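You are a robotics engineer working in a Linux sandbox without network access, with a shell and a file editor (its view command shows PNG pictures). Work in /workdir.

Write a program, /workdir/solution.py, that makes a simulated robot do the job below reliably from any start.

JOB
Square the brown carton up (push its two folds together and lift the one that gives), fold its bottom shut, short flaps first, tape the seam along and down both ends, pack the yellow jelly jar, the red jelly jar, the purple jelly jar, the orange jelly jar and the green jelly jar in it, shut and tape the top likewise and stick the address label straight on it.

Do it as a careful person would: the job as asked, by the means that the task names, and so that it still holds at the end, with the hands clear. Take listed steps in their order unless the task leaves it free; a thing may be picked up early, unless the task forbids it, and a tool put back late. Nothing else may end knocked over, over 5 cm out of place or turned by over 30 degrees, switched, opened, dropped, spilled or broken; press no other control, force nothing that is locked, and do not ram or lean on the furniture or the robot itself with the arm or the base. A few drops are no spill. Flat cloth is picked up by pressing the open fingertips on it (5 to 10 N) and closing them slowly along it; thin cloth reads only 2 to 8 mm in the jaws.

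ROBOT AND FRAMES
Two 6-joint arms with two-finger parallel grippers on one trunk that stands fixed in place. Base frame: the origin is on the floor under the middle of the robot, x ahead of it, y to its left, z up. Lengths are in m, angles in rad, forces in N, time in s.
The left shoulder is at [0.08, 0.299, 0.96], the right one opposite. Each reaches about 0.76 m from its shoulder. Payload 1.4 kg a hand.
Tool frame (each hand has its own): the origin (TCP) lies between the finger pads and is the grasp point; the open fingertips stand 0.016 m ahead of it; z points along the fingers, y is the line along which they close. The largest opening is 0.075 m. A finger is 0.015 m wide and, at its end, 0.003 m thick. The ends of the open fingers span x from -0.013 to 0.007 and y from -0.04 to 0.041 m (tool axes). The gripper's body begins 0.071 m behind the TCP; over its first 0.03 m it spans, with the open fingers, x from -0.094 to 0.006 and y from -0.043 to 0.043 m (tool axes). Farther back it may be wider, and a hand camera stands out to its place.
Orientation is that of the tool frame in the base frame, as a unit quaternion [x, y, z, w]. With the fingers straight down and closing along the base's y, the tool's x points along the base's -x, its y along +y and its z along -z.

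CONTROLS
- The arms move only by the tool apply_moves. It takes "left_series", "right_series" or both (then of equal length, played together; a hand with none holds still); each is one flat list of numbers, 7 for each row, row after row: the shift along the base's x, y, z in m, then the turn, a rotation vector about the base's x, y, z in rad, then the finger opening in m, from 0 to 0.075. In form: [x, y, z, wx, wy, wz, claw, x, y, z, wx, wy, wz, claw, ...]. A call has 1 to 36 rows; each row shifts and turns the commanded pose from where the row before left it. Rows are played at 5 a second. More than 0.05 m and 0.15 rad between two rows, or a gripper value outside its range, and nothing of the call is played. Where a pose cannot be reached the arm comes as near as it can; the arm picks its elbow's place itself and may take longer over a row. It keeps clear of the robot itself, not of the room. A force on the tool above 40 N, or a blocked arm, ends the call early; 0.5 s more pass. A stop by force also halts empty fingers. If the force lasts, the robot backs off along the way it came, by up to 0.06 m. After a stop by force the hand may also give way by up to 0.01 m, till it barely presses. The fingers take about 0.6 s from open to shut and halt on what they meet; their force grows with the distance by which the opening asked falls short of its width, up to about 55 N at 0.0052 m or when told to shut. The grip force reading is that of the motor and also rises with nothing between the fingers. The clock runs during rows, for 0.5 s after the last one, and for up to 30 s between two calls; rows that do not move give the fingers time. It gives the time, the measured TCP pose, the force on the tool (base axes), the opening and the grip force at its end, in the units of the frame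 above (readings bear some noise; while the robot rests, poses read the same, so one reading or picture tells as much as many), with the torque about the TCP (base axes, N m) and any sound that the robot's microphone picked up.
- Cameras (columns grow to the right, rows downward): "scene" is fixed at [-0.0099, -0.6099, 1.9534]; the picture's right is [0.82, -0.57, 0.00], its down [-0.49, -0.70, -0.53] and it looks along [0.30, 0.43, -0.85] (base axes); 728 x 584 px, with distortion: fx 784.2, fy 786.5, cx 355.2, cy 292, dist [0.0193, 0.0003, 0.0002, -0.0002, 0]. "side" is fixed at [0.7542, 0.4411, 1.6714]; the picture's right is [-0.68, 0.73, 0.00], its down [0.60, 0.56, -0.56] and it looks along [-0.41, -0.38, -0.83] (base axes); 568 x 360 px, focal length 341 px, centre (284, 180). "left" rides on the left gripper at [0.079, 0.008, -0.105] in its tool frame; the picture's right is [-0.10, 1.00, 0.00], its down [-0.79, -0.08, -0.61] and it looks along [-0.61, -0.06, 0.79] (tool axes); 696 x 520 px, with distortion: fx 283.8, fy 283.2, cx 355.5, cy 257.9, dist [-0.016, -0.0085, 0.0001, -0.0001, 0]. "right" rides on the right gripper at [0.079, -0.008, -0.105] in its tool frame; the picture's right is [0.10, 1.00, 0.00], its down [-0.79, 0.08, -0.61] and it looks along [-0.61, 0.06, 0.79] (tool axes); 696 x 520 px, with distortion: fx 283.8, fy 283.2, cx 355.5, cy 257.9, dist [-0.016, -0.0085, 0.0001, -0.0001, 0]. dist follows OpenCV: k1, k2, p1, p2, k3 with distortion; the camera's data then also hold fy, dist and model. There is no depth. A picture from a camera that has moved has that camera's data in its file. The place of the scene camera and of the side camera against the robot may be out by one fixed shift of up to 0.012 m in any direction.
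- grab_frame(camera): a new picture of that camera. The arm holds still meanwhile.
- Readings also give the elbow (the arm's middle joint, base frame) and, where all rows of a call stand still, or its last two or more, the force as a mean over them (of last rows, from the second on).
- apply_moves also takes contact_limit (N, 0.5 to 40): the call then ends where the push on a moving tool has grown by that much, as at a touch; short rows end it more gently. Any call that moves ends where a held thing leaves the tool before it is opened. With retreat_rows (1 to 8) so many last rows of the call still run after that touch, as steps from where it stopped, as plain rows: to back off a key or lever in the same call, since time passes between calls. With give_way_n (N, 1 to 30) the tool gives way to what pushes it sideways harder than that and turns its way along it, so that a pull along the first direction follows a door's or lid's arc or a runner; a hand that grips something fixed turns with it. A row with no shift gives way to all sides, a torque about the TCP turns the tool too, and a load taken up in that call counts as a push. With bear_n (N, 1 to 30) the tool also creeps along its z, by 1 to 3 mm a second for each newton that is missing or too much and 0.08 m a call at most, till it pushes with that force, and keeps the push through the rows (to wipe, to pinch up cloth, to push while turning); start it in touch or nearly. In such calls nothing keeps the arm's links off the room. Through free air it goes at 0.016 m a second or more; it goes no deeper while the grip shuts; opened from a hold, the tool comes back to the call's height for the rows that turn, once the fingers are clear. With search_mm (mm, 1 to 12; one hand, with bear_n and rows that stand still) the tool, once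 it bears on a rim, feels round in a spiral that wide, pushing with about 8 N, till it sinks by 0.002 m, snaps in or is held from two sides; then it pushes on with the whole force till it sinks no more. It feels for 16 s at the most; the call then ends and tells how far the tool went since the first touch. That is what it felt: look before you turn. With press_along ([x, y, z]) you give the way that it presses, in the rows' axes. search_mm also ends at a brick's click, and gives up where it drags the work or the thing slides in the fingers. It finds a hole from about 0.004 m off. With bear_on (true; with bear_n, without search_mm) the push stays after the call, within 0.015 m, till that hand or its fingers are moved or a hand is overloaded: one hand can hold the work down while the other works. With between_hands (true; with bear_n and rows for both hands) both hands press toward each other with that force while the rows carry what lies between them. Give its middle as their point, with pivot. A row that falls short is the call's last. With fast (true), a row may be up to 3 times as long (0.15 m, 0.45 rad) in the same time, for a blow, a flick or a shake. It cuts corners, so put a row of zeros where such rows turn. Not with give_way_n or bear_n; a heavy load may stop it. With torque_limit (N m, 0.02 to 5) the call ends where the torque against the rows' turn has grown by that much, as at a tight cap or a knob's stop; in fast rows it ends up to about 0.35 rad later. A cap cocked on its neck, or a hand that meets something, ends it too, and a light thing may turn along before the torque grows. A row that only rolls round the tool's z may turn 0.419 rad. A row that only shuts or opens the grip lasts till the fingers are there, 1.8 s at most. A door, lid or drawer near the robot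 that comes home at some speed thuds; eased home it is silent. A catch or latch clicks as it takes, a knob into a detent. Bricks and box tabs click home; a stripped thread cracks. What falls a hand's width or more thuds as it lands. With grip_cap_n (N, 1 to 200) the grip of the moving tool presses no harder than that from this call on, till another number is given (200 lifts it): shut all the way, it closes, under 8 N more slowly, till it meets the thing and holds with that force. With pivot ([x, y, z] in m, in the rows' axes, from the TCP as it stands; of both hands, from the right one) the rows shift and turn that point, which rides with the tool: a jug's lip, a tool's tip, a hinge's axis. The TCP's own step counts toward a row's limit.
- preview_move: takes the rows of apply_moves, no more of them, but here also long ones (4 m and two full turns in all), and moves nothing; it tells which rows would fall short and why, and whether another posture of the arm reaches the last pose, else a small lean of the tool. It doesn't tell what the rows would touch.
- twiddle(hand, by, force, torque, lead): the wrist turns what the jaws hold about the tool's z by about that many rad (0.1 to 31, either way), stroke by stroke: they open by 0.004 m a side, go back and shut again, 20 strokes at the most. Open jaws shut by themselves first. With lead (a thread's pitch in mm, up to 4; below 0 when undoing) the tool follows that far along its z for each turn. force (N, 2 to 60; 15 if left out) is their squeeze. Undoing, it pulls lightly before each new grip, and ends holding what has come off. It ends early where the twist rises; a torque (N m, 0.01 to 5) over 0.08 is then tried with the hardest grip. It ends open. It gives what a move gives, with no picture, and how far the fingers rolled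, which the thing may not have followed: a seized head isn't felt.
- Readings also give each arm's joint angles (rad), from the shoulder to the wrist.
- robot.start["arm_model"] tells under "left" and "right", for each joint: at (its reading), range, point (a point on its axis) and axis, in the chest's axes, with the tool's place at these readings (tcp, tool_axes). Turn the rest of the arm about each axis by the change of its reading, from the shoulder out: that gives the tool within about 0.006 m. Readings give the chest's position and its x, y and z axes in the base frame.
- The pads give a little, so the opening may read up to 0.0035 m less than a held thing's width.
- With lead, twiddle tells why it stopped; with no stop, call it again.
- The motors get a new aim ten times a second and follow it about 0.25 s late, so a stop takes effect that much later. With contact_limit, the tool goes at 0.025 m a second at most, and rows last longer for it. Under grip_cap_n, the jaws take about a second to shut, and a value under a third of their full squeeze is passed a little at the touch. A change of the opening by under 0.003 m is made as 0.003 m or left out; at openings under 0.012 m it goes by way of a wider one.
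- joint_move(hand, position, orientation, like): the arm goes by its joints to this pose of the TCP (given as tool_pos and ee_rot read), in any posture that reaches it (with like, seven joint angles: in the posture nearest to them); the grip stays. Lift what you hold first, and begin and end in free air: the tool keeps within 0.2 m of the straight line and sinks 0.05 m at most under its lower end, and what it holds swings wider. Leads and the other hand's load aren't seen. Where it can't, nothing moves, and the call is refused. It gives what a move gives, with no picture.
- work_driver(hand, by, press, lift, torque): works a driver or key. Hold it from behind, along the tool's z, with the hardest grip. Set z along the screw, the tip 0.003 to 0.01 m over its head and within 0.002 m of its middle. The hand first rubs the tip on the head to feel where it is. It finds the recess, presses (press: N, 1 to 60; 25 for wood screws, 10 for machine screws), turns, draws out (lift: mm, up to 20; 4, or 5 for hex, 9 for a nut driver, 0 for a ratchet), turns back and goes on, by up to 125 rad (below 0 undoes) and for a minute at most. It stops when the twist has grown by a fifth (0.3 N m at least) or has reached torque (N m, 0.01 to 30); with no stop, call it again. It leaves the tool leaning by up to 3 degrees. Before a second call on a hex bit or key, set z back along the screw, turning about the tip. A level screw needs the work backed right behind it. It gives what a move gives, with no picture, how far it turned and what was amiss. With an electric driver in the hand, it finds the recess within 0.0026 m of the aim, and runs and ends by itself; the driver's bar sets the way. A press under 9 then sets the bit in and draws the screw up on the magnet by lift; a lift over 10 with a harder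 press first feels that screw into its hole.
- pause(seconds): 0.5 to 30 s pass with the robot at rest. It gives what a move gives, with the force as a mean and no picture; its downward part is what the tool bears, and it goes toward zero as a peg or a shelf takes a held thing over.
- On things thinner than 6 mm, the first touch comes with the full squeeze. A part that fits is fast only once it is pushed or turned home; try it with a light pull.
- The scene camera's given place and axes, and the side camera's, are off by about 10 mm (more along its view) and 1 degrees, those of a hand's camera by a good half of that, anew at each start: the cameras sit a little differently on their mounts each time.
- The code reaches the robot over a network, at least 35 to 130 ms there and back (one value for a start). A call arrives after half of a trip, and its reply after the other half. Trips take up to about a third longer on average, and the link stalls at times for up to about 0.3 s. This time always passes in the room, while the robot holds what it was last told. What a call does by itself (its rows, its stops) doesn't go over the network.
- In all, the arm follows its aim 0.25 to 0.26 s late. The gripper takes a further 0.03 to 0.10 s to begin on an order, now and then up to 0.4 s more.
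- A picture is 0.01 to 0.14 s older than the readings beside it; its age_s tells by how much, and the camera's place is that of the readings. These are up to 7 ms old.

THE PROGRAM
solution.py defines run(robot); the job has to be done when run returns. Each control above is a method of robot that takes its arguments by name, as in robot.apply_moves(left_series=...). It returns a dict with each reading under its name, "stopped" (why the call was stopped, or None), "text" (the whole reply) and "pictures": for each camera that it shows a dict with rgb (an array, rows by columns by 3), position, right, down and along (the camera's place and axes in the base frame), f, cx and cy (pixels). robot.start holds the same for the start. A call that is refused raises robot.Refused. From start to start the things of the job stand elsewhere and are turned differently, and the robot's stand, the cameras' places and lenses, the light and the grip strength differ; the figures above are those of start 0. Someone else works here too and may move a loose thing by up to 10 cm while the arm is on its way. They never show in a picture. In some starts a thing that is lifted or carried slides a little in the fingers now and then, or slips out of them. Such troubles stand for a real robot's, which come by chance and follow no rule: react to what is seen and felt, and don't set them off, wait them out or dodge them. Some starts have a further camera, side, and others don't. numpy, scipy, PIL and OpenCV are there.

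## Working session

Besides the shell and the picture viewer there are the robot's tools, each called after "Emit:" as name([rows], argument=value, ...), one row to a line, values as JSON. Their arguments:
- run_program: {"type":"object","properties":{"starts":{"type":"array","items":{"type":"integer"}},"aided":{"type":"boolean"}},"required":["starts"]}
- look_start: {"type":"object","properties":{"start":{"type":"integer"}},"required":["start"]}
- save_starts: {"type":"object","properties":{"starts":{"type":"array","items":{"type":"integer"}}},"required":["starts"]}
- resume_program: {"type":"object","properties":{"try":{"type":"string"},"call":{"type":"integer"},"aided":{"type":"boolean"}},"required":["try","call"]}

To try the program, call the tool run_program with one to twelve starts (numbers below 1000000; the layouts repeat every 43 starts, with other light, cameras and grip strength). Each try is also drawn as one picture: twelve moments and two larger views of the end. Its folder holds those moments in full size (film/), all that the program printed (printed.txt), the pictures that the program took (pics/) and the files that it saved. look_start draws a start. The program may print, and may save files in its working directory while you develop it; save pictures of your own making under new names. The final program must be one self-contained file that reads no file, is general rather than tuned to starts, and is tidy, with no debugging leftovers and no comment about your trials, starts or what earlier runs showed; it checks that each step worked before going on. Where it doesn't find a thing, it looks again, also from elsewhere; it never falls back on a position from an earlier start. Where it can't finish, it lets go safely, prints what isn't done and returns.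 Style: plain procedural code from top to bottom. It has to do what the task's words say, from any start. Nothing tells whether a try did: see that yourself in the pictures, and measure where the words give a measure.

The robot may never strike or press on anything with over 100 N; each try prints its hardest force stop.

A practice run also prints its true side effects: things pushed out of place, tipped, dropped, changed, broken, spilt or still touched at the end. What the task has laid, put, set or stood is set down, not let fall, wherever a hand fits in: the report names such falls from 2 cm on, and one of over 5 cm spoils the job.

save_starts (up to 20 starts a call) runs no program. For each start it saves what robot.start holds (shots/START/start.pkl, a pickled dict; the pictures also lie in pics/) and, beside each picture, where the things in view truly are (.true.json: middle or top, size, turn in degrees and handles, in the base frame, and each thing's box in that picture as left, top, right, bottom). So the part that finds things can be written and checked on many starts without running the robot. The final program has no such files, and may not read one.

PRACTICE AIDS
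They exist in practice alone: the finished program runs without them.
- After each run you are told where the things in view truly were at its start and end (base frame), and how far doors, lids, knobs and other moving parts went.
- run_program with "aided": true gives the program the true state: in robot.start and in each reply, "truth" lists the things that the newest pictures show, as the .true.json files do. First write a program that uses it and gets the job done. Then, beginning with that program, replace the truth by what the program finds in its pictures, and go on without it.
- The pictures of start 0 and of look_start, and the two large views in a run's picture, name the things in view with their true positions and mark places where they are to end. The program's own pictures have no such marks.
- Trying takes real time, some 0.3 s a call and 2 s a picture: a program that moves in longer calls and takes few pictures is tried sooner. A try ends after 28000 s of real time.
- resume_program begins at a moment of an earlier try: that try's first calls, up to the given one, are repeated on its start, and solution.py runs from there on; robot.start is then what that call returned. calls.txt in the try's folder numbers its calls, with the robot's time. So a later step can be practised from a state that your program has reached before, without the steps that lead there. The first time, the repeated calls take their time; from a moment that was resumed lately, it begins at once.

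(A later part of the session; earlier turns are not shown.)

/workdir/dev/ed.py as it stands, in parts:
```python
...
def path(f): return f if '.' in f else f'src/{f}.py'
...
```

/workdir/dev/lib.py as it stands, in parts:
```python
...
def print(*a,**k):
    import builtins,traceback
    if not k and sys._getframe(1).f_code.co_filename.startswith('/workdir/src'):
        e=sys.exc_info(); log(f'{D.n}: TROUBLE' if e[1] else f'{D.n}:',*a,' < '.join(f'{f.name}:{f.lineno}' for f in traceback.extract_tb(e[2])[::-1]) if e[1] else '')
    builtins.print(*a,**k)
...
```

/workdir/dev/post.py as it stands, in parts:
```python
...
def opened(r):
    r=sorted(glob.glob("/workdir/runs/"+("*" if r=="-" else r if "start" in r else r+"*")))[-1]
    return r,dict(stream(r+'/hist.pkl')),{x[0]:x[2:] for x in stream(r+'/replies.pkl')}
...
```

```bash
cd /workdir; cat dev/post.py; for s in 54 72; do echo "=== $s"; grep -v '^/' runs/126_start$s/log.txt | grep -v '^ ' | cut -c1-220 | head -60; done
```

```text
"post.py RUN(e.g. 105_start17 or - for newest) from to : tips in the carton's frame (mm), miss from aim, forces, truth per call"
import sys; sys.path.insert(0,'/workdir/dev')
from lib import *
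def stream(f):
    f=open(f,'rb')
    try:
        while 1: yield pickle.load(f)
    except EOFError: pass
def opened(r):
    r=sorted(glob.glob("/workdir/runs/"+("*" if r=="-" else r if "start" in r else r+"*")))[-1]
    return r,dict(stream(r+'/hist.pkl')),{x[0]:x[2:] for x in stream(r+'/replies.pkl')}
def state(H,P,n):
    vars(S).update(pickle.loads(H[n])); S.reply=P[max(k for k in P if k<=n)][0]
if __name__=='__main__':
    r,H,P=opened(sys.argv[1]); last={}
    for n in range(int(sys.argv[2]),int(sys.argv[3])+1):
        if n not in P or n not in H: continue
        state(H,P,n); o=f"{n} {P[n][1] if len(P[n])>1 else ''} "; b=ground(S.box) if S.box.stance == LYING and not os.environ.get('B') else S.box
        for h in HANDS:
            p,R=where(h); t=tip_in(b,h); a=(S.aim[h][0]+S.aim[h][1]@TIP-b.middle)@b.axes
            if h not in last or np.linalg.norm(p-last[h])>0.0007: o+=f"{h[0].upper()}{(t*1e3).round().astype(int)} e{((t-a)*1e3).round().astype(int)} r{np.degrees(np.linalg.norm(rotvec(R@S.aim[h][1].T))):.0f} F{(force(h)@b.axes).round().astype(int)} o{opening(h)*1e3:.0f} "
            last[h]=p
        print(' '.join((o+'| '+terr(S.box)+' '+tsum()+(' STOP' if S.reply['stopped'] else '')+' '+str(S.reply.get('heard',''))).split()).replace('[ ','['))
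=== 54
0: STEP 0 finding the things 0 0
40: survey 0.65 0.93 1.04 0.98 0.9 0.99 1.0 0.99 0.72 [ 0 0 0 3 1 -1] [ 1 0 0 1 -1 -1]
40: t2m resid [0. 1. 1. 2. 2. 3.]
40: STEP 1 squaring the carton up 78 443
40: park yellow left 0 [0.47 0.31 0.733] 1
44: yellow 0.8 0.64
44: thing yellow [0 0 2]
56: down [-2.8 -0.9 -6.2] [ 0.2 -0.7 -0.8] [0 -1 1]
59: park red left 0 [0.37 0.31 0.733] 1
63: red 0.75 0.62
63: thing red [1 -1 2]
73: down [ 0.1 -1.3 -4.3] [-1. -1. 2.8] [1 -1 3]
76: slide [ 0. 0.1 -40. ] 0.95
82: see 0.58 (0.425,-0.174) t2 y-64 s2 [0 0 0 0] | err[-1 3 2] y0.4 s0 t0 rw2
94: see 0.64 (0.431,-0.109) t2 y-99 s2 [0 0 0 0] | err[0 3 1] y0.5 s0 t0 rw2
94: slide [ 0. 0. -10.] 1.0
100: see 0.68 (0.430,-0.111) t-1 y-99 s2 [0 0 0 0] | err[1 0 2] y0.5 s0 t0 rw2
109: see 0.66 (0.430,-0.109) t1 y-108 s2 [0 0 0 0] | err[-1 2 5] y-0.2 s0 t0 rw2
109: slide [0. 0. 0.] 1.3
115: see 0.69 (0.434,-0.108) t-1 y-109 s2 [0 0 0 0] | err[-3 1 1] y-0.8 s-0 t0
120: lip 14.76049269905677 [-67.6 86.3 7.1]
125: see 0.66 (0.438,-0.112) t-0 y-109 s2 [0 0 0 0] | err[-2 0 2] y-0.4 s0 t0
130: fold [ -65.4 -116.7 93. ] [-1.7 -5.1 0.3] rb4
131: fold [-65. 49.6 141.1] [-2.7 -2.9 0.1] rb7
139: see 0.70 (0.447,-0.090) t0 y-109 s47 [ 1 2 -1 -2] | err[-1 1 1] y-0.4 s0 t0 rw47
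139: see 0.38 (0.434,-0.108) t0 y-109 s2 [2 1 4 2] | err[20 -51 8] y-0.1 s-45 t0 rw47
144: see 0.69 (0.447,-0.090) t1 y-109 s47 [ 1 2 -3 -3] | err[-2 2 1] y-0.5 s1 t0 rw47
144: place 0.4542384008278614 0.057628477908616894 -118
158: see 0.58 (0.449,0.053) t0 y-118 s52 [-1 8 0 1] | err[-2 1 0] y0.5 s0 t91 rw52
158: STEP 2 shutting and taping the bottom 282 822
165: fold 0 [-57.1 38.4 -8.9] lb99
171: see 0.56 (0.411,0.024) t0 y-118 s87 [50 4 -1 0] | err[-1 2 2] y-0.1 s0 t90 lb51 rw87
182: see 0.57 (0.408,0.018) t0 y-120 s81 [49 8 -6 -3] | err[-2 0 2] y-0.7 s1 t88 bb-3 fb-9 lb50 rw80
188: fold 1 [ 48.4 -37.6 -5.9] bb-4 fb-9 lb50 rb104 rw87
194: fold 1 [70.8 7.3 2.8] bb-4 fb-10 lb50 rb94 rw87
195: kept [70.5 6.5 3.3] [ 2.4 -0.4 5. ] err[-1 -1 2] y-0.7 s0 t90 bb-4 fb-10 lb50 rb94 rw87
203: see 0.48 (0.416,0.028) t0 y-118 s88 [50 90 0 -2] | err[-3 3 1] y-0.5 s0 t90 bb-4 lb50 rb95 rw87
208: fold 0 [-18.5 -28.5 8.2] bb-4 lb91 rb102 rw87
213: slid [ -3.7 -27.9 6.2] [77.6 0.2 -2.5] err[-15 2 1] y-0.5 s0 t90 bb-4 lb94 rb102 rw87
220: see 0.54 (0.411,0.017) t0 y-119 s88 [ 95 101 -1 -5] | err[-2 2 2] y-1.6 s0 t90 bb-4 lb94 rb90 rw87
226: TROUBLE shut and tape: the far flap is jammed turn_far_flap:201 < bend_long_flaps:213 < fold_shut:99 < shut_and_tape:110 < persist:59
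237: see 0.66 (0.392,0.032) t0 y-127 s87 [57 63 -3 1] | err[-3 0 1] y-0.4 s0 t90 lb58 rb62 rw87
240: see 0.66 (0.392,0.032) t0 y-127 s87 [57 63 -3 1] | err[-3 0 1] y-0.2 s0 t90 lb58 rb62 rw87
240: draw
251: see 0.59 (0.419,0.031) t-0 y-117 s86 [58 61 -3 0] | err[-2 1 1] y1.1 s-1 t90 lb58 rb62 rw88
257: see 0.49 (0.421,0.030) t0 y-117 s86 [58 61 -3 0] | err[-3 1 1] y0.7 s-1 t90 lb58 rb62 rw88
262: fold 0 [-54. 36. -12.4] lb103 rb62 rw88
268: see 0.53 (0.421,0.030) t0 y-117 s87 [58 62 -3 -1] | err[-3 2 1] y1.0 s-1 t90 lb59 rb62 rw88
280: see 0.58 (0.420,0.029) t0 y-118 s87 [ 57 59 -11 0] | err[-2 0 2] y0.1 s-0 t88 fb-10 lb59 rb62 rw87
286: fold 1 [ 50.9 -38.1 -9.6] fb-9 lb59 rb106 rw87
292: fold 1 [73. 6.4 1.5] fb-12 lb59 rb96 rw87
295: kept [70.7 4.8 1.5] [ 0.4 -0.6 4.5] err[-3 0 2] y0.1 s0 t90 fb-12 lb59 rb97 rw87
303: see 0.50 (0.419,0.030) t0 y-117 s88 [60 92 -1 1] | err[0 3 2] y-1.4 s1 t90 lb59 rb98 rw87
308: fold 0 [-19.4 -27.8 7.3] lb92 rb104 rw87
314: slid [ -5.3 -28.2 6.7] [72.5 1.7 -5.9] err[-13 3 2] y-1.4 s1 t90 lb93 rb104 rw87
326: see 0.52 (0.414,0.020) t0 y-117 s88 [ 98 100 -1 -3] | err[-2 3 2] y-1.1 s1 t90 lb97 rb93 rw87
332: TROUBLE shut and tape: the far flap is jammed turn_far_flap:201 < bend_long_flaps:213 < fold_shut:99 < shut_and_tape:110 < persist:59
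343: see 0.66 (0.387,0.040) t0 y-121 s87 [58 65 -3 1] | err[-2 1 1] y-0.5 s1 t90 lb60 rb65 rw87
346: see 0.66 (0.386,0.040) t0 y-121 s87 [57 66 -3 0] | err[-2 0 1] y-0.1 s0 t90 lb60 rb65 rw87
346: draw
=== 72
0: STEP 0 finding the things 0 0
40: survey 0.69 0.93 1.07 0.95 0.94 0.96 0.88 1.03 0.73 [-2 0 0 -4 2 -1] [-1 0 0 -1 -1 0]
40: t2m resid [1. 1. 1. 3. 2. 1.]
40: STEP 1 squaring the carton up 75 468
40: park red left 0 [0.37 0.31 0.731] 0.74039620750926
44: red 0.93 0.8
44: thing red [1 -1 0]
53: down [ 0.2 -0.1 -1.9] [ 0.1 -0.9 1. ] [1 2 -1]
56: park yellow left 0 [0.47 0.31 0.731] 1
60: yellow 0.83 0.71
60: thing yellow [2 1 0]
69: down [ 0.2 0.2 -2. ] [-3.4 -0.6 0.1] [1 0 -1]
72: slide [0. 0. 0.] 0.85
78: see 0.68 (0.468,-0.208) t2 y-102 s2 [0 0 0 0] | err[1 1 1] y-0.0 s0 t0
87: lip 15.614334566072529 [-68.2 85. 14.1]
94: see 0.74 (0.471,-0.209) t-0 y-102 s3 [ 0 -5 0 4] | err[0 1 1] y0.3 s1 t0
94: see 0.75 (0.471,-0.209) t0 y-102 s2 [-1 0 -2 -1] | err[1 1 1] y0.2 s0 t0
94: slide [ 0. 0. -10.] 0.88
100: see 0.71 (0.471,-0.208) t-0 y-102 s2 [-1 0 -2 -1] | err[0 0 2] y0.1 s0 t0 rw2
111: see 0.73 (0.473,-0.209) t-0 y-112 s2 [0 0 0 0] | err[1 1 1] y0.2 s-0 t0 rw2
111: slide [0. 0. 0.] 1.24
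117: see 0.62 (0.473,-0.210) t0 y-112 s2 [0 0 0 0] | err[2 1 1] y0.3 s-0 t0
122: lip 14.64346345136802 [-70.2 86. 6.5]
127: see 0.59 (0.475,-0.213) t2 y-112 s2 [0 0 0 0] | err[3 3 0] y-0.0 s-0 t0
132: fold [ -64.4 -110.4 95.4] [-2.8 -4.3 -0.5] rb4
133: fold [-65. 50. 141.1] [-3.4 -1.5 -0.3] rb6
141: see 0.68 (0.484,-0.190) t1 y-112 s45 [ 1 2 -2 -3] | err[0 2 1] y0.0 s-0 t0 rw45
141: see 0.36 (0.474,-0.205) t0 y-113 s2 [ 3 1 0 -3] | err[17 -49 5] y-0.8 s-43 t0 rw45
146: see 0.67 (0.483,-0.190) t1 y-112 s44 [ 1 4 -1 -3] | err[0 2 1] y0.1 s-1 t0 rw45
146: place 0.42755326529783894 0.019053932604331216 -110
160: see 0.53 (0.421,0.018) t0 y-110 s54 [0 8 4 2] | err[-5 2 -2] y-0.2 s3 t91 bb2 rw51
160: STEP 2 shutting and taping the bottom 280 844
167: fold 0 [-53.9 41.6 -5.7] lb96 rw87
173: see 0.52 (0.385,-0.020) t0 y-108 s86 [48 3 2 0] | err[0 -1 1] y0.7 s-1 t90 lb48 rw87
173: draw
181: see 0.50 (0.398,-0.000) t0 y-112 s84 [49 2 -1 -1] | err[-3 0 1] y1.2 s-1 t90 lb48 rw85
193: see 0.55 (0.397,-0.006) t0 y-112 s80 [47 3 -7 -2] | err[-1 1 2] y-0.2 s0 t89 fb-9 lb48 rw80
199: fold 1 [ 47.5 -38.1 -6.4] bb-5 fb-8 lb48 rb104 rw87
205: fold 1 [71. 3.7 2.9] bb-5 fb-9 lb48 rb93 rw87
206: kept [70.3 4.6 3.1] [ 0.3 -0.5 5.9] err[0 1 2] y-0.2 s0 t90 bb-5 fb-9 lb48 rb94 rw87
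214: see 0.46 (0.395,0.001) t0 y-113 s88 [54 89 -3 -3] | err[-1 0 2] y-0.9 s1 t88 bb-5 lb48 rb95 rw87
219: fold 0 [-22.3 -22.8 8.6] bb-5 lb91 rb103 rw87
223: slid [ -1.4 -28.9 3.1] [69.3 7.3 -6. ] err[-8 2 3] y-2.9 s1 t88 bb-5 lb98 rb103 rw87
230: see 0.45 (0.390,-0.007) t0 y-111 s88 [ 99 100 -4 -3] | err[1 1 3] y-1.0 s1 t88 bb-5 lb102 rb99 rw87
236: TROUBLE shut and tape: the far flap is jammed turn_far_flap:201 < bend_long_flaps:213 < fold_shut:99 < shut_and_tape:110 < persist:59
#241 [415] back_off R[0.397 -0.105 1.013] e[0 0 0] r0 F[2 0 -1] o22 g0 STOP stopped in row 5 (right hand): the held thing left the tool; the commanded pose
249: see 0.61 (0.384,0.013) t0 y-118 s88 [91 41 15 30] | err[-1 -2 2] y-0.5 s1 t90 lb62 rb62 rw87
252: see 0.58 (0.384,0.012) t0 y-118 s88 [86 86 16 29] | err[-1 -2 2] y-0.4 s1 t90 lb62 rb62 rw87
252: draw
263: see 0.53 (0.385,0.012) t0 y-117 s87 [90 75 1 28] | err[-1 0 2] y0.3 s0 t90 lb62 rb62 rw87
274: see 0.54 (0.386,0.011) t0 y-116 s87 [90 68 1 25] | err[0 0 2] y-0.0 s0 t90 lb61 rb62 rw87
285: see 0.56 (0.388,0.010) t0 y-115 s87 [90 60 1 26] | err[-1 0 2] y0.2 s1 t90 lb61 rb62 rw87
285: TROUBLE shut and tape: a flap was missed pinch_flap:102 < hold_far_flap:115 < draw_into_place:126 < fold_shut:93 < shut_and_tape:110 < persist:59
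295: see 0.67 (0.388,0.011) t-0 y-115 s87 [62 40 1 -4] | err[-2 -1 2] y0.2 s0 t90 lb61 rb62 rw87
298: see 0.66 (0.388,0.011) t0 y-115 s87 [42 35 1 -5] | err[-2 -1 2] y0.2 s0 t90 lb61 rb62 rw87
298: draw
308: see 0.48 (0.400,-0.000) t0 y-113 s86 [40 35 7 -4] | err[-1 0 -6] y0.5 s-1 t93 lb61 rb61 rw87
313: see 0.34 (0.403,-0.001) t0 y-113 s86 [40 35 7 -4] | err[-2 3 -6] y0.5 s-1 t93 lb61 rb61 rw87
316: see 0.33 (0.402,-0.001) t0 y-112 s86 [40 35 7 -4] | err[-1 2 -6] y0.7 s-1 t93 lb61 rb61 rw87
316: see 0.27 (0.313,0.034) t-1 y-115 s86 [0 0 0 0] | err[ 9 21 -34] y-2.3 s-1 t93 lb61 rb61 rw87
```

```bash
cd /workdir; echo 54; python3 dev/post.py 126_start54 219 228; echo 72; python3 dev/post.py 126_start72 229 238; for s in 49 52 77; do echo "=== $s"; grep -v '^/' runs/126_start$s/log.txt | grep -v '^ ' | awk '/STEP 9/{f=1} f' | cut -c1-200 | head -24; done
```

```text
54
221 travel L[-13 -30 -2] e[-2 -1 3] r0 F[1 -1 3] o75 R[122 81 63] e[-1 -1 0] r0 F[1 -5 -1] o40 | err[-2 2 2] y-1.6 s0 t90 bb-4 lb94 rb88 rw87
222 pinch_flap R[78 80 45] e[3 0 -1] r0 F[1 -2 0] o40 | err[-2 3 2] y-1.6 s0 t90 bb-4 lb94 rb87 rw87
223 settle R[77 81 45] e[1 0 -1] r0 F[2 -2 -1] o40 | err[-2 3 2] y-1.6 s0 t90 bb-4 lb94 rb87 rw87
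224 close R[76 82 46] e[0 1 0] r0 F[1 -1 1] o3 | err[-3 3 2] y-0.6 s0 t90 bb-4 lb94 rb61 rw88
225 turn_far_fla R[71 63 51] e[-5 -2 5] r3 F[0 1 4] o3 | err[0 7 1] y-0.6 s-5 t88 bb10 lb98 rb62 rw92
226 turn_far_fla L[-14 -36 -3] e[-3 -7 2] r1 F[-1 -2 7] o75 R[71 48 58] e[-5 -2 19] r7 F[4 2 13] o11 | err[-1 14 2] y2.4 s-5 t85 bb11 ft4 lb99 rb62 rw93
227 ease R[71 48 57] e[-5 -2 18] r7 F[5 1 12] o11 | err[-1 14 2] y2.4 s-5 t85 bb11 ft3 lb99 rb62 rw93
228 back_off L[-13 -27 113] e[-2 2 -1] r0 F[-1 -2 -3] o75 R[67 44 63] e[-9 -6 23] r6 F[3 -1 11] o10 | err[5 14 1] y2.4 s-5 t83 bb11 lb99 rb63 rw93
72
231 travel L[-12 -28 -8] e[-1 -1 -3] r1 F[-1 -1 3] o75 R[123 78 66] e[0 -2 3] r0 F[1 -4 -1] o40 | err[1 1 3] y-1.0 s1 t88 bb-5 lb102 rb98 rw87
232 pinch_flap R[76 79 50] e[1 0 3] r0 F[1 1 1] o40 | err[1 1 3] y-1.0 s1 t88 bb-5 lb102 rb98 rw87
233 settle R[75 80 48] e[0 0 1] r0 F[0 0 1] o40 | err[1 1 3] y-1.0 s1 t88 bb-5 lb102 rb98 rw87
234 close L[-11 -28 -9] e[-1 -1 -4] r1 F[-1 -1 2] o75 R[76 78 46] e[0 -1 -1] r0 F[1 -1 1] o3 | err[1 0 2] y-1.0 s1 t89 bb-3 lb101 rb61 rw87
235 turn_far_fla L[-10 -28 -9] e[0 -1 -4] r1 F[-1 -2 4] o75 R[72 60 49] e[-3 -2 5] r2 F[-1 3 4] o3 | err[2 5 4] y-0.0 s-4 t86 bb10 lb104 rb62 rw92
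236 turn_far_fla L[-10 -40 -7] e[1 -13 -2] r3 F[1 -4 8] o75 R[73 45 54] e[-3 -3 16] r8 F[7 3 11] o10 | err[1 14 6] y-1.0 s-4 t83 bb11 ft3 lb104 rb62 rw93
237 ease L[-11 -34 -5] e[-1 -7 0] r1 F[-2 -5 -2] o75 R[67 39 57] e[-8 -9 20] r7 F[5 0 11] o9 | err[11 15 5] y-1.0 s-4 t80 bb11 lb104 rb62 rw93
238 back_off L[-9 -27 115] e[2 0 0] r0 F[-2 -4 -3] o75 R[66 38 58] e[-9 -10 21] r7 F[3 -1 10] o9 | err[13 16 5] y-1.0 s-4 t80 bb11 lb104 rb63 rw93
=== 49
629: STEP 9 shutting and taping the top 1064 3198
639: see 0.61 (0.419,0.023) t-0 y-118 s90 [0 0 0 0] | err[-1 -1 3] y0.4 s-1 t90 fb90 lb90 rw89
644: fold 0 [-49.8 30.5 -15.3] fb90 lb90 lt102
650: see 0.61 (0.419,0.025) t-0 y-118 s91 [53 2 2 0] | err[-2 -2 3] y-0.1 s0 t90 fb90 lt52 rb90 rw89
662: see 0.56 (0.420,0.023) t-0 y-118 s91 [52 2 -4 1] | err[0 0 3] y-0.1 s-0 t90 bb90 bt-7 lt52 rw89
668: fold 1 [ 55.8 -41.6 -15.1] bb90 bt-7 fb90 lt52 rb90 rt110 rw89
674: fold 1 [75.1 2.8 -3.1] bt-7 fb90 lt52 rb90 rt103 rw89
680: kept [70. 4.6 1.7] [0.9 1. 2.7] err[5 0 3] y-0.1 s-4 t90 bt-7 fb90 lt52 rb90 rt96 rw89
688: see 0.63 (0.419,0.022) t-0 y-118 s92 [51 86 -1 2] | err[0 -1 3] y-0.1 s1 t90 fb90 lt52 rb90 rt95 rw89
693: fold 0 [-14.8 -31.3 4.5] bb90 lt92 rb90 rt92 rw89
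699: slid [ 1.3 -29.8 -0.9] [74.1 5.7 4.1] err[0 -1 3] y-0.1 s1 t90 bb90 lt97 rb90 rt92 rw89
711: see 0.58 (0.420,0.023) t0 y-118 s92 [101 101 -1 1] | err[-1 0 3] y-0.1 s1 t90 bb90 fb90 lt100 rt100 rw89
723: TROUBLE shut and tape: a flap did not fold fold:54 < fold_near_flap:207 < bend_long_flaps:216 < fold_shut:99 < shut_and_tape:110 < persist:59
735: see 0.69 (0.420,0.023) t-0 y-118 s91 [89 60 4 26] | err[0 -2 3] y1.1 s-0 t90 ft27 lt86 rt81 rw88
738: see 0.67 (0.420,0.023) t-0 y-118 s91 [86 86 4 25] | err[0 -2 3] y1.0 s-1 t90 ft27 lt86 rt81 rw88
752: TROUBLE shut and tape: a flap did not fold fold:54 < fold_near_flap:207 < bend_long_flaps:216 < fold_shut:99 < shut_and_tape:110 < persist:59
764: see 0.69 (0.420,0.023) t-0 y-118 s91 [90 60 4 25] | err[-1 -2 3] y0.8 s-1 t90 ft27 lt87 rt81 rw88
767: see 0.69 (0.420,0.022) t-0 y-119 s91 [86 86 4 25] | err[-1 -2 3] y0.5 s-1 t90 ft27 lt87 rt81 rw88
781: TROUBLE shut and tape: a flap did not fold fold:54 < fold_near_flap:207 < bend_long_flaps:216 < fold_shut:99 < shut_and_tape:110 < persist:59
793: see 0.71 (0.420,0.023) t-0 y-119 s91 [67 49 4 24] | err[0 -2 3] y0.6 s-0 t90 ft26 lt86 rt81 rw88
796: see 0.68 (0.420,0.023) t-0 y-119 s91 [86 86 3 24] | err[0 -2 3] y0.7 s-0 t90 ft26 lt86 rt81 rw88
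809: TROUBLE shut and tape: a flap did not fold fold:54 < fold_near_flap:207 < bend_long_flaps:216 < fold_shut:99 < shut_and_tape:110 < persist:59
821: see 0.68 (0.421,0.022) t-0 y-120 s91 [70 53 4 27] | err[-1 -3 3] y0.2 s-0 t90 ft28 lt87 rt82 rw88
824: see 0.69 (0.421,0.022) t-0 y-120 s91 [86 86 4 27] | err[-1 -3 3] y0.4 s-1 t90 ft28 lt87 rt82 rw88
=== 52
552: STEP 9 shutting and taping the top 956 2759
560: see 0.43 (0.429,0.028) t-0 y-117 s90 [0 0 0 0] | err[1 2 3] y1.8 s-2 t90 fb90 lb90 rw88
565: fold 0 [-55.4 33.3 -16.7] fb90 lb90 lt106
571: see 0.47 (0.426,0.028) t0 y-117 s90 [52 0 2 0] | err[3 0 3] y1.1 s-1 t90 fb90 lt53 rb90 rw88
581: see 0.49 (0.428,0.029) t-0 y-117 s91 [55 0 3 -1] | err[1 2 3] y1.3 s-1 t90 bb90 bt-6 lb90 lt53
587: fold 1 [ 55.2 -39.1 -17.2] bb90 bt-6 fb90 lt53 rb90 rt110 rw88
593: fold 1 [76. 4.6 -6. ] bt-6 fb90 lt53 rb90 rt105 rw88
599: kept [70.6 4.5 2. ] [ 1.4 -0.2 1.5] err[5 2 3] y1.3 s-4 t90 bt-6 fb90 lt53 rb90 rt93 rw88
607: see 0.55 (0.427,0.029) t-0 y-118 s92 [55 96 2 -1] | err[1 0 3] y0.4 s0 t90 fb90 lt53 rb90 rt93 rw88
612: fold 0 [-19.5 -27.5 3.1] lt94 rb90 rt91 rw88
615: slid [ -2.8 -28.9 2.4] [73.6 8.1 3.3] err[1 0 3] y0.4 s0 t90 bb90 lt95 rb90 rt90 rw88
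622: see 0.54 (0.427,0.028) t0 y-119 s92 [ 98 100 2 -1] | err[2 1 4] y-0.6 s0 t90 bb90 lt95 rt95 rw88
634: TROUBLE shut and tape: a flap did not fold fold:54 < fold_near_flap:207 < bend_long_flaps:216 < fold_shut:99 < shut_and_tape:110 < persist:59
646: see 0.70 (0.429,0.027) t-0 y-120 s91 [90 62 5 25] | err[1 -1 3] y-0.1 s-1 t90 bb90 ft28 lt87 rt81 rw88
649: see 0.68 (0.430,0.027) t-0 y-120 s91 [86 86 5 25] | err[1 -1 3] y-0.3 s-1 t90 bb90 ft28 lt87 rt81 rw88
663: TROUBLE shut and tape: a flap did not fold fold:54 < fold_near_flap:207 < bend_long_flaps:216 < fold_shut:99 < shut_and_tape:110 < persist:59
675: see 0.70 (0.432,0.025) t-0 y-121 s91 [89 58 4 25] | err[1 -1 3] y-0.2 s-1 t90 bb90 ft28 lt88 rt81 rw88
678: see 0.67 (0.432,0.025) t-0 y-121 s91 [86 86 3 25] | err[1 -1 3] y-0.3 s-1 t90 bb90 ft28 lt88 rt81 rw88
692: TROUBLE shut and tape: a flap did not fold fold:54 < fold_near_flap:207 < bend_long_flaps:216 < fold_shut:99 < shut_and_tape:110 < persist:59
704: see 0.71 (0.433,0.025) t-0 y-121 s90 [88 61 7 24] | err[1 -2 3] y0.0 s-2 t90 bb90 ft27 lt88 rt80 rw88
707: see 0.71 (0.433,0.024) t-0 y-122 s91 [86 86 4 24] | err[1 -2 3] y-0.1 s-1 t90 bb90 ft27 lt88 rt80 rw88
721: TROUBLE shut and tape: a flap did not fold fold:54 < fold_near_flap:207 < bend_long_flaps:216 < fold_shut:99 < shut_and_tape:110 < persist:59
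733: see 0.69 (0.436,0.023) t-0 y-122 s91 [89 59 8 25] | err[1 -2 3] y0.2 s-1 t90 ft28 lt88 rt80 rw88
736: see 0.70 (0.436,0.023) t-0 y-123 s91 [86 86 5 25] | err[1 -2 3] y-0.0 s-1 t90 ft28 lt88 rt80 rw88
=== 77
565: STEP 9 shutting and taping the top 1082 3094
573: see 0.61 (0.424,0.024) t0 y-118 s90 [0 0 0 0] | err[-2 0 2] y0.4 s-2 t90 fb90 lb90
578: fold 0 [-50.5 31. -16.4] fb90 lb90 lt104
584: see 0.60 (0.424,0.024) t-0 y-118 s91 [52 2 1 0] | err[-1 -1 2] y0.1 s-1 t90 bb90 fb90 lt52
596: see 0.53 (0.425,0.024) t-0 y-118 s92 [54 1 -5 -1] | err[-2 0 2] y-0.3 s0 t90 bb90 bt-8 lb90 lt52
602: fold 1 [ 55.2 -40.7 -16.3] bb90 bt-8 fb90 lt52 rb90 rt110 rw88
608: fold 1 [74.6 1.6 -4.6] bb90 bt-8 lt52 rb90 rt105 rw88
614: kept [71.1 3.2 1.4] [-0.1 0.7 1.4] err[3 0 2] y-0.3 s-4 t90 bt-8 fb90 lt52 rb90 rt95 rw88
622: see 0.61 (0.425,0.024) t0 y-118 s91 [51 91 -1 -1] | err[-2 0 2] y-0.2 s-0 t90 bb90 fb90 lt52 rt94 rw88
627: fold 0 [-15.9 -29.6 2.9] bb90 lt94 rt92 rw88
633: slid [ 1.2 -30.1 -0.4] [73.1 6.5 5. ] err[-2 0 2] y-0.2 s-0 t90 bb90 lt96 rt90 rw88
645: see 0.59 (0.426,0.024) t0 y-118 s91 [102 102 -1 0] | err[-2 1 2] y-0.4 s-0 t90 bb90 fb90 lt100 rt101 rw88
657: TROUBLE shut and tape: a flap did not fold fold:54 < fold_near_flap:207 < bend_long_flaps:216 < fold_shut:99 < shut_and_tape:110 < persist:59
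669: see 0.69 (0.426,0.023) t-0 y-119 s91 [91 77 0 26] | err[0 -1 2] y-0.0 s-1 t90 ft29 lt87 rt81 rw88
672: see 0.69 (0.426,0.023) t-0 y-120 s92 [86 86 0 27] | err[0 0 2] y-0.6 s0 t90 ft29 lt87 rt81 rw88
685: TROUBLE shut and tape: a flap did not fold fold:54 < fold_near_flap:207 < bend_long_flaps:216 < fold_shut:99 < shut_and_tape:110 < persist:59
697: see 0.70 (0.429,0.021) t-0 y-121 s92 [90 78 0 28] | err[-1 0 2] y-0.6 s-0 t90 ft30 lt87 rt82 rw88
700: see 0.68 (0.430,0.021) t-0 y-121 s92 [86 86 0 27] | err[-1 1 2] y-0.8 s-0 t90 ft30 lt87 rt82 rw88
713: TROUBLE shut and tape: a flap did not fold fold:54 < fold_near_flap:207 < bend_long_flaps:216 < fold_shut:99 < shut_and_tape:110 < persist:59
725: see 0.71 (0.432,0.020) t-0 y-121 s91 [91 77 1 26] | err[-1 0 2] y-0.2 s-1 t90 ft29 lt87 rt81 rw88
728: see 0.70 (0.433,0.019) t-0 y-122 s92 [86 86 0 27] | err[-1 1 2] y-0.6 s-0 t90 ft29 lt87 rt81 rw88
728: draw
742: see 0.68 (0.424,0.020) t0 y-119 s91 [90 81 2 26] | err[0 -1 2] y-0.3 s-0 t90 fb90 ft27 rb90 rt81 rw88
755: TROUBLE shut and tape: a flap did not fold fold:54 < fold_near_flap:207 < bend_long_flaps:216 < fold_shut:99 < shut_and_tape:110 < persist:59
```

```bash
cd /workdir; echo 49; python3 dev/post.py 126_start49 711 724; echo 50;  grep -v '^/' runs/126_start50/log.txt | grep -v '^ ' | awk '/STEP 9/{f=1} f' | cut -c1-200 | head -60
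```

```text
49
712 travel L[2 -31 -13] e[1 -2 -8] r1 F[1 -1 3] o75 R[121 76 65] e[-2 0 2] r0 F[2 -3 0] o40 | err[-1 0 3] y-0.1 s1 t90 bb90 fb90 lt100 rt100 rw89
713 pinch_flap R[78 77 44] e[2 1 0] r0 F[3 -2 1] o40 | err[-1 0 3] y-0.1 s1 t90 bb90 fb90 lt100 rt100 rw88
714 close R[78 77 45] e[1 1 1] r0 F[2 0 2] o3 | err[-1 0 3] y-0.1 s1 t90 bb90 fb90 lt100 rt100 rw88
715 turn_far_fla R[77 64 44] e[0 1 1] r1 F[3 -1 5] o3 | err[-1 0 3] y-0.1 s1 t90 bb90 fb90 ft18 lt100 rt100 rw88
716 turn_far_fla R[78 50 38] e[0 0 1] r1 F[0 3 0] o3 | err[-1 0 3] y-0.1 s1 t90 bb90 fb90 ft36 lt100 rt100 rw88
717 turn_far_fla R[78 39 27] e[1 -1 0] r1 F[1 1 3] o3 | err[-1 0 3] y-0.1 s1 t90 bb90 fb90 ft54 lt100 rt100 rw88
718 ease L[2 -30 -4] e[1 -1 1] r0 F[0 -1 1] o75 | err[-1 0 3] y-0.1 s1 t90 bb90 ft55 lt93 rt93 rw88
719 bend_long_fl L[0 -69 97] e[0 -1 -3] r0 F[0 -1 -1] o75 | err[-1 0 3] y-0.1 s1 t90 bb90 fb90 ft55 lt88 rt86 rw88
720 travel L[2 -107 62] e[2 -1 3] r1 F[1 -1 2] o0 | err[-1 0 3] y-0.1 s1 t90 bb90 fb90 ft55 lt88 rt86 rw88
721 fold L[3 -82 60] e[3 -3 0] r1 F[1 -4 -2] o0 | err[-1 0 3] y-0.1 s1 t90 bb90 fb90 ft55 lt88 rt86 rw88
722 fold L[2 -76 53] e[2 -18 -5] r3 F[0 -13 5] o0 R[78 39 28] e[0 -1 0] r0 F[2 6 4] o3 | err[-1 0 3] y-0.1 s1 t90 bb90 bt6 fb90 ft55 lt88 rt86 rw88
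723 fold L[3 -79 22] e[3 -42 -25] r10 F[0 -10 4] o0 R[77 38 27] e[0 -2 0] r1 F[1 3 1] o3 | err[-1 -1 3] y-0.1 s1 t90 bb90 bt6 fb90 ft56 lt88 rt86 rw88
724 ease L[3 -78 22] e[3 -41 -24] r10 F[-1 -6 1] o0 | err[-1 -1 3] y-0.1 s1 t90 bb90 bt6 fb90 ft56 lt88 rt86 rw88
50
582: STEP 9 shutting and taping the top 992 2798
591: see 0.55 (0.425,0.028) t0 y-119 s91 [1 2 4 0] | err[-1 -1 4] y0.5 s-1 t90 fb90 lb90 rw87
596: fold 0 [-53.2 32.3 -18.8] fb90 lb90 lt107
602: see 0.54 (0.426,0.028) t0 y-119 s92 [61 -1 2 0] | err[-1 0 4] y0.4 s-1 t90 fb90 lt86 rb90 rw87
613: see 0.54 (0.426,0.027) t0 y-119 s92 [57 -1 -6 1] | err[0 1 4] y0.5 s-1 t90 bb90 bt-7 lt54 rw87
619: fold 1 [ 45.1 -33.6 2.2] bb90 bt-7 lt54 rb90 rt89 rw87
625: fold 1 [74. 7.3 3.5] bt-7 fb90 lt54 rb90 rt86 rw87
628: kept [70.1 4.9 3.1] [-0.6 -1.1 6. ] err[5 1 4] y0.5 s-5 t90 bt-7 fb90 lt54 rb90 rt87 rw87
636: see 0.55 (0.424,0.024) t-0 y-118 s91 [48 91 0 -2] | err[3 0 4] y0.7 s-2 t90 bb90 lt54 rb90 rt88 rw87
641: fold 0 [-18.7 -31.6 1.9] bb90 lt95 rb90 rt90 rw87
647: slid [ 5. -28.7 -1.5] [70. 3. 2.2] err[3 0 4] y0.7 s-2 t90 bb90 lt88 rb90 rt90 rw87
659: see 0.56 (0.427,0.027) t-0 y-119 s91 [ 96 101 0 0] | err[-1 1 4] y0.3 s-2 t90 bb90 fb90 lt81 rt103 rw87
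681: fold 2 [ 1.9 -20.9 2.9] bb90 bt90 ft45 lt90 rt90 rw90
688: see 0.57 (0.425,0.027) t-0 y-118 s91 [90 90 92 32] | err[3 0 4] y0.8 s1 t90 bb90 bt90 ft32 lt90 rt90 rw90
697: fold 3 [69.4 18.4 4.3] bb90 bt90 ft90 lt90 rb90 rt90 rw90
703: see 0.50 (0.426,0.031) t-0 y-119 s91 [90 90 58 94] | err[-2 -2 4] y-0.3 s1 t90 bt53 fb90 ft90 lt90 rb90 rt90 rw90
713: fold 2 [-63.1 -4.5 3.1] bt90 ft90 lt90 rb90 rt90 rw90
719: see 0.53 (0.426,0.030) t-0 y-119 s91 [90 90 90 94] | err[0 0 4] y-0.0 s1 t90 bt90 ft85 lb90 lt90 rt90 rw90
723: tape gun 0.82 0.62
723: thing tape gun h[0 -2 0]r[-1 -1 0]
733: see 0.59 (0.427,0.032) t-0 y-118 s91 [90 90 90 94] | err[-3 -1 4] y0.7 s1 t90 bt90 ft85 lb90 lt90 rt90
733: gun 0.64 [-0. 1.9 1. 0.3] h[0 -3 -3]r[0 -3 1] h[1 -2 -3]r[2 -2 2]
739: roll [129. 1. -48.] h[2 -1 -2]r[0 0 0] err[-3 -1 4] y0.7 s1 t90
740: roll [129. -3. -35.] h[3 1 -1]r[4 -1 5] err[-3 -1 4] y0.7 s1 t90 rip
741: roll [128. 0. -4.] h[2 -2 -3]r[2 -4 3] err[-3 -1 4] y0.7 s1 t90 rip
742: roll [99. 1. 27.] h[2 -2 -3]r[2 -2 4] err[-3 -1 4] y0.7 s1 t90
744: roll [85. 2. 18.] h[1 -2 -3]r[3 -2 2] err[-3 -1 4] y0.7 s1 t90
745: roll [97. 1. 12.] h[0 -2 -3]r[-3 0 -1] err[-3 -1 4] y0.7 s1 t90 rip
746: roll [84. 3. 13.] h[-1 -2 -4]r[-1 0 0] err[-3 -1 4] y0.7 s1 t90
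747: roll [61. 3. 12.] h[-1 -2 -5]r[-1 0 -2] err[-3 -1 4] y0.7 s1 t90 rip
748: roll [40. 2. 12.] h[-1 -1 -5]r[0 2 -2] err[-3 -1 4] y0.7 s1 t90 rip
749: roll [19. -0. 12.] h[0 -1 -4]r[1 1 -3] err[-3 -1 4] y0.7 s1 t90 rip
750: roll [10. -1. 29.] h[2 -1 -2]r[2 -1 1] err[-3 -1 4] y0.7 s1 t90
751: roll [ 62. -0. 117.] h[2 -4 -3]r[3 -1 3] err[-3 -1 4] y0.7 s1 t90 snap
769: see 0.65 (0.427,0.030) t-0 y-119 s91 [90 90 90 94] | err[-1 0 4] y0.4 s1 t90 bt90 fb90 ft90 lt90 rt90 rw90
769: gun 0.56 [ 0.931 -0.452 -0.151 -0.003] h[2 1 3]r[5 -2 -1] h[1 1 3]r[5 -2 -5]
778: roll [-125. 1. -43.] h[2 1 3]r[3 -3 -4] err[-1 0 4] y0.4 s1 t90
779: roll [-124. 1. -35.] h[1 2 4]r[4 -5 -3] err[-1 0 4] y0.4 s1 t90 rip
780: roll [-124. 1. -8.] h[1 1 4]r[4 -7 -5] err[-1 0 4] y0.4 s1 t90 rip
781: roll [-96. 0. 29.] h[2 2 4]r[1 -3 -4] err[-1 0 4] y0.4 s1 t90
784: roll [-92. 2. 14.] h[2 2 4]r[4 -5 -5] err[-1 0 4] y0.4 s1 t90
785: roll [-94. 1. 12.] h[3 3 4]r[3 -3 -5] err[-1 0 4] y0.4 s1 t90 rip
786: roll [-84. 4. 13.] h[1 2 4]r[4 -3 -3] err[-1 0 4] y0.4 s1 t90 rip
791: roll [-43. 2. 14.] h[0 2 4]r[3 -4 -4] err[-1 0 4] y0.4 s1 t90 rip
792: roll [-1. 4. 14.] h[1 1 4]r[3 -4 -4] err[-1 0 4] y0.4 s1 t90 rip
793: roll [40. 2. 15.] h[1 0 4]r[2 -3 -2] err[-1 0 4] y0.4 s1 t90 rip, rip
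794: roll [51. 1. 28.] h[-1 1 4]r[2 -3 -3] err[-1 0 4] y0.4 s1 t90
795: roll [ 3. 1. 115.] h[-1 2 5]r[-1 -2 -1] err[-1 0 4] y0.4 s1 t90 snap
815: down [-2. -2.2 0.2] [ 0.1 -0.3 0. ] h[2 -1 2]r[ 4 -1 -14]
822: see 0.56 (0.424,0.029) t-0 y-118 s89 [90 90 90 90] | err[1 -1 4] y1.1 s-0 t90 bb90 bt90 ft90 lt90 rt90 rw90
826: tape left [35. 34. 35. 38. 39. 41. 34. 34.]
830: tape right [34. 32. 28. 33. 34. 32. 29. 31.]
830: STEP 10 sticking the label on 1410 4039
834: see 0.55 (0.425,0.029) t-0 y-118 s89 [90 90 90 90] | err[1 -1 4] y1.0 s-0 t90 bb90 bt90 ft90 lt90 rt90 rw90
842: see 0.62 (0.488,-0.027) t-0 y-157 s89 [90 90 90 90] | err[2 3 4] y0.6 s-0 t90 bt90 fb90 ft90 rt90 rw90
846: address label 0.94 0.56
846: thing address label [-3 1 0]
860: see 0.56 (0.488,-0.026) t-0 y-157 s89 [90 90 90 90] | err[2 2 3] y0.7 s-0 t90 bb90 bt90 ft90 lt90 rb90 rt90 rw90
868: wiper 1 [([0.478, -0.015, 0.852], -70.0, 1)]
#875 [1500] travel L[0.369 0.025 0.924] e[0 0 0] r0 F[0 -2 0] o74 g0 left hand out of reach, :row 3 (row 3: the arm would meet the other arm; short by 0.033 m and 0.087 rad)
```

```bash
cd /workdir; grep -n "def tsum" -A22 dev/lib.py; echo 50; python3 dev/post.py 126_start50 666 682 | cut -c1-190; for s in 47 56 62; do echo "=== $s"; grep -v '^/' runs/126_start$s/log.txt | grep -v '^ ' | awk '/STEP 9/{f=1} f' | cut -c1-200 | head -13 | tail -5; done
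```

```text
12:def tsum():
13-    o={''.join(w[0] for w in t['name'].split()[2:4]):t['now'] for t in S.reply.get('truth',[]) if 'now' in t}
14-    return ' '.join(f'{k}{v:.0f}' for k,v in sorted(o.items()) if k not in('bw','lw') and (abs(v)>2 or k=='rw'))
15-def cerr(b):
16-    "model minus truth: middle (mm, carton axes), yaw, skew, true tilt"
17-    t=truth('brown carton')
18-    if not t or not hasattr(S,'t2m') or 'centre' not in t[0]: return None
19-    c=t2m(t[0]['centre']); k=min((6,9),key=lambda k:np.linalg.norm(b.boxes[k][0]-c))
20-    w={x['name'].split()[2]:x['now'] for x in S.reply['truth'] if x['name'].endswith(' wall')}
21-    sk=w.get('right',w.get('left',180-w.get('back',180-b.skew))); sk=sk if k==6 and (b.skew-90)*(sk-90)>-50 or b.skew<60 else 180-sk if b.under>45 else sk
22-    dy=(b.yaw-t[0]['yaw']-np.degrees(rotvec(S.t2m[0])[2])+90)%180-90; A=rot_z(-rad(dy))@b.axes
23-    mid=c+(1 if k==6 else -1)*A@vec(HALF_WIDTH*np.cos(rad(sk)),HALF_WIDTH*np.sin(rad(sk))+CARD/2,0)+A[:,2]*WALL/2
24-    return np.r_[(b.middle-mid)@b.axes*1000,dy,b.skew-sk,t[0]['tilt']]
25-def terr(b):
26-    e=cerr(b)
27-    return '' if e is None else f"err{e[:3].round().astype(int)} y{e[3]:.1f} s{e[4]:.0f} t{e[5]:.0f}".replace('[ ','[')
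28-def herr(name,p,R):
29-    "model minus truth (mm, thing axes)"
30-    if not hasattr(S,'t2m'): return ''
31-    f=lambda x:str((x*1000).round().astype(int)).replace('[ ','[')
32-    if name==GUN:
33-        t=truth('red tape gun')
34-        if not t or 'handles' not in t[0]: return ''
50
666 turn_far_fla L[3 -29 -11] e[-1 0 -6] r1 F[0 -1 3] o75 R[79 37 24] e[2 -1 -1] r0 F[5 -1 5] o2 | err[2 2 4] y0.3 s1 t90 bb90 fb90 ft56 lt87 rt103 rw91
667 ease L[4 -29 -5] e[-1 1 0] r0 F[1 -3 -1] o75 | err[2 2 4] y0.3 s1 t90 bb90 fb90 ft56 lt87 rt97 rw91
668 bend_long_fl L[-2 -69 95] e[-2 -1 -5] r0 F[0 0 -1] o75 | err[2 2 4] y0.3 s1 t90 bb90 fb90 ft56 lt87 rt88 rw91
669 travel L[1 -105 61] e[1 -1 1] r1 F[1 2 2] o0 | err[2 2 4] y0.3 s1 t90 bb90 fb90 ft56 lt87 rt88 rw90
670 fold L[1 -83 59] e[1 -5 -1] r0 F[0 -5 0] o0 | err[2 2 4] y0.3 s1 t90 bb90 fb90 ft56 lt87 rt88 rw90
671 fold L[-1 -58 55] e[-1 -2 -2] r0 F[1 -10 1] o0 R[79 36 23] e[2 -2 -2] r1 F[4 5 5] o2 | err[2 2 4] y0.3 s1 t90 bb90 bt24 fb90 ft57 lt87 rt88 rw90
672 fold L[-1 -38 42] e[-1 -2 -3] r0 F[2 -7 4] o0 R[79 36 24] e[2 -3 -2] r1 F[4 3 2] o2 | err[2 2 4] y0.3 s1 t90 bb90 bt47 fb90 ft58 lt87 rt88 rw90
673 turn_far_fla R[78 40 31] e[0 -2 -1] r2 F[1 5 0] o3 | err[2 2 4] y0.3 s1 t90 bb90 bt47 ft46 lt87 rt87 rw90
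674 fold L[-1 -26 22] e[-1 -4 -6] r1 F[1 -3 6] o0 | err[2 2 4] y0.3 s1 t90 bb90 bt71 ft45 lt89 rt88 rw90
675 fold L[0 -22 3] e[0 -7 -2] r1 F[1 0 9] o0 R[77 40 31] e[-1 -3 -1] r1 F[3 0 -1] o2 | err[2 2 4] y0.3 s1 t90 bb90 bt90 ft45 lt90 rt90 rw90
676 fold L[1 -23 3] e[1 -8 -2] r2 F[0 -1 13] o0 | err[2 2 4] y0.3 s1 t90 bb90 bt90 ft45 lt90 rt90 rw90
677 settle L[1 -21 3] e[1 -6 -2] r1 F[0 -3 14] o0 | err[2 2 4] y0.3 s1 t90 bb90 bt90 ft45 lt90 rt90 rw90
678 settle | err[2 2 4] y0.3 s1 t90 bb90 bt90 ft45 lt90 rt90 rw90
679 settle L[2 -21 3] e[2 -6 -2] r1 F[-3 -7 18] o0 | err[2 2 4] y0.3 s1 t90 bb90 bt90 ft45 lt90 rt90 rw90
680 settle | err[2 2 4] y0.3 s1 t90 bb90 bt90 ft45 lt90 rt90 rw90
681 settle | err[2 2 4] y0.3 s1 t90 bb90 bt90 ft45 lt90 rt90 rw90
682 ease R[79 42 32] e[0 -1 -1] r0 F[-4 1 0] o2 | err[2 2 4] y0.3 s1 t90 bb90 bt90 ft44 lt90 rt90 rw90
=== 47
589: see 0.51 (0.423,0.027) t0 y-118 s90 [53 86 1 -1] | err[2 0 4] y0.2 s-2 t90 bb90 lt53 rt92 rw88
594: fold 0 [-18.9 -29.4 2.5] bb90 lt95 rt89 rw88
600: slid [ 0.7 -28.1 -0.1] [71.9 6.1 3.9] err[2 0 4] y0.2 s-2 t90 bb90 lt97 rt88 rw88
607: see 0.59 (0.423,0.026) t0 y-119 s90 [100 101 1 0] | err[3 0 4] y-0.4 s-2 t90 bb90 fb90 lt99 rt99 rw88
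629: fold 2 [ 2. -23.6 2.6] bb90 bt90 ft44 lt90 rt90 rw88
=== 56
599: see 0.57 (0.424,0.022) t0 y-118 s92 [52 91 -1 1] | err[2 4 3] y-0.1 s0 t90 lt53 rb90 rt94 rw88
604: fold 0 [-19.8 -30.8 3.9] lt93 rb90 rt92 rw88
608: slid [ 0.2 -29.5 1.7] [71.5 2. 2.2] err[2 4 3] y-0.1 s0 t90 bb90 lt95 rb90 rt92 rw88
618: see 0.51 (0.424,0.022) t0 y-118 s92 [100 100 -2 4] | err[1 4 3] y-0.2 s0 t90 bb90 fb90 lt99 rt99
631: TROUBLE shut and tape: a flap did not fold fold:54 < fold_near_flap:207 < bend_long_flaps:216 < fold_shut:99 < shut_and_tape:110 < persist:59
=== 62
642: see 0.55 (0.425,0.021) t-0 y-118 s90 [51 90 -1 1] | err[0 3 3] y0.7 s-1 t90 fb90 lt52 rb90 rt90 rw89
647: fold 0 [-16.4 -28.7 2.2] bb90 lt92 rb90 rt88 rw89
653: slid [ 1.5 -30.1 -1.1] [75.5 3. 3.9] err[0 3 3] y0.7 s-1 t90 bb90 lt96 rb90 rt87 rw89
665: see 0.55 (0.424,0.019) t-0 y-118 s90 [ 99 101 0 2] | err[2 3 3] y0.7 s-1 t90 bb90 fb90 lt98 rt99 rw89
684: fold 2 [ 1.3 -18.5 0.6] bb90 bt90 ft43 lt90 rt90 rw89
```

```bash
cd /workdir; cat z.sh; ls runs/126_start49/ runs/126_start49/* | head -40; ls runs/126_start49/pics | sed -n '60,140p' | tr '\n' ' '
```

```text
#!/bin/bash
# z.sh scale file:l,t,r,b ...   (files in newest run's my/, or run/file)
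R=$(ls -d /workdir/runs/* | sort -V | tail -1); python3 - $R "$@" <<'P'
import sys,glob
from PIL import Image,ImageDraw
R=sys.argv[1]; sc=float(sys.argv[2]); ims=[]
for a in sys.argv[3:]:
    f,_,b=a.partition(':')
    fs=sorted(glob.glob('/workdir/runs/'+f.split('/')[0]+'*/my/'+f.split('/')[1]+'*.png') if '/' in f else glob.glob(R+'/my/'+f+'*.png'))
    for f in fs:
        im=Image.open(f)
        if b: im=im.crop(tuple(map(int,b.split(','))))
        im=im.resize((int(im.width*sc),int(im.height*sc)),Image.LANCZOS); ImageDraw.Draw(im).text((2,2),f.split('/')[-1],fill='yellow'); ims.append(im)
x=y=h=0; pos=[]
for im in ims:
    if x and x+im.width>1500: x=0; y+=h; h=0
    pos.append((x,y)); x+=im.width; h=max(h,im.height)
o=Image.new('RGB',(max(p[0]+i.width for p,i in zip(pos,ims)),y+h))
for p,im in zip(pos,ims): o.paste(im,p)
o.save('/workdir/v/m.png')
P
runs/126_start49/calls.txt
runs/126_start49/film.png
runs/126_start49/hist.pkl
runs/126_start49/log.txt
runs/126_start49/printed.txt
runs/126_start49/replies.pkl
runs/126_start49/solution.py
runs/126_start49/survey.pkl

runs/126_start49/:
calls.txt
film
film.png
hist.pkl
log.txt
my
pics
printed.txt
replies.pkl
solution.py
survey.pkl

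runs/126_start49/film:
00_0s.png
01_112s.png
02_202s.png
03_391s.png
04_568s.png
05_787s.png
06_880s.png
07_1018s.png
08_1118s.png
09_1243s.png
10_1357s.png
11_1480s.png

runs/126_start49/my:
003_left.pkl
003_left.png
004_right.pkl
086_right.png 087_scene.json 087_scene.png 102_left.json 102_left.png 103_right.json 103_right.png 104_scene.json 104_scene.png 109_right.json 109_right.png 110_scene.json 110_scene.png 120_left.json 120_left.png 121_right.json 121_right.png 122_scene.json 122_scene.png 135_left.json 135_left.png 136_right.json 136_right.png 137_scene.json 137_scene.png 149_left.json 149_left.png 150_right.json 150_right.png 151_scene.json 151_scene.png 177_left.json 177_left.png 178_right.json 178_right.png 179_scene.json 179_scene.png 195_left.json 195_left.png 196_right.json 196_right.png 197_scene.json 197_scene.png 212_left.json 212_left.png 213_right.json 213_right.png 214_scene.json 214_scene.png 215_left.json 215_left.png 216_right.json 216_right.png 217_scene.json 217_scene.png 223_left.json 223_left.png 224_right.json 224_right.png 225_scene.json 225_scene.png 228_left.json 228_left.png 229_right.json 229_right.png 230_scene.json 230_scene.png 239_left.json 239_left.png 240_right.json 240_right.png 241_scene.json 241_scene.png 251_left.json 251_left.png 252_right.json 252_right.png 253_scene.json 253_scene.png 278_left.json 278_left.png 
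```

```bash
cd /workdir; ls runs/126_start49/my | grep png | awk -F_ '$1>700 && $1<770' | tr '\n' ' '; ./z.sh 1.4 126_start49/736:150,60,560,400 126_start49/737:150,60,560,400 126_start49/709:150,60,560,400 126_start49/710:150,60,560,400; python3 - <<'E'
import sys; sys.path.insert(0,'dev')
from post import *
r,H,P=opened('126_start49')
for n in (711,717,719,722,723,735):
    print(n,[(t['name'],t['now']) for t in P[n][0]['truth'] if 'now' in t and 'carton' in t['name']])
print([ (t['name'],t.get('centre'),t.get('top')) for t in P[735][0]['truth'] if 'jar' in t['name']])
E
```

```text
709_left.png 710_right.png 711_scene.png 733_left.png 734_right.png 735_scene.png 736_left.png 737_right.png 738_scene.png 762_left.png 763_right.png 764_scene.png 765_left.png 766_right.png 767_scene.png Traceback (most recent call last):
  File "<stdin>", line 5, in <module>
KeyError: 711
```

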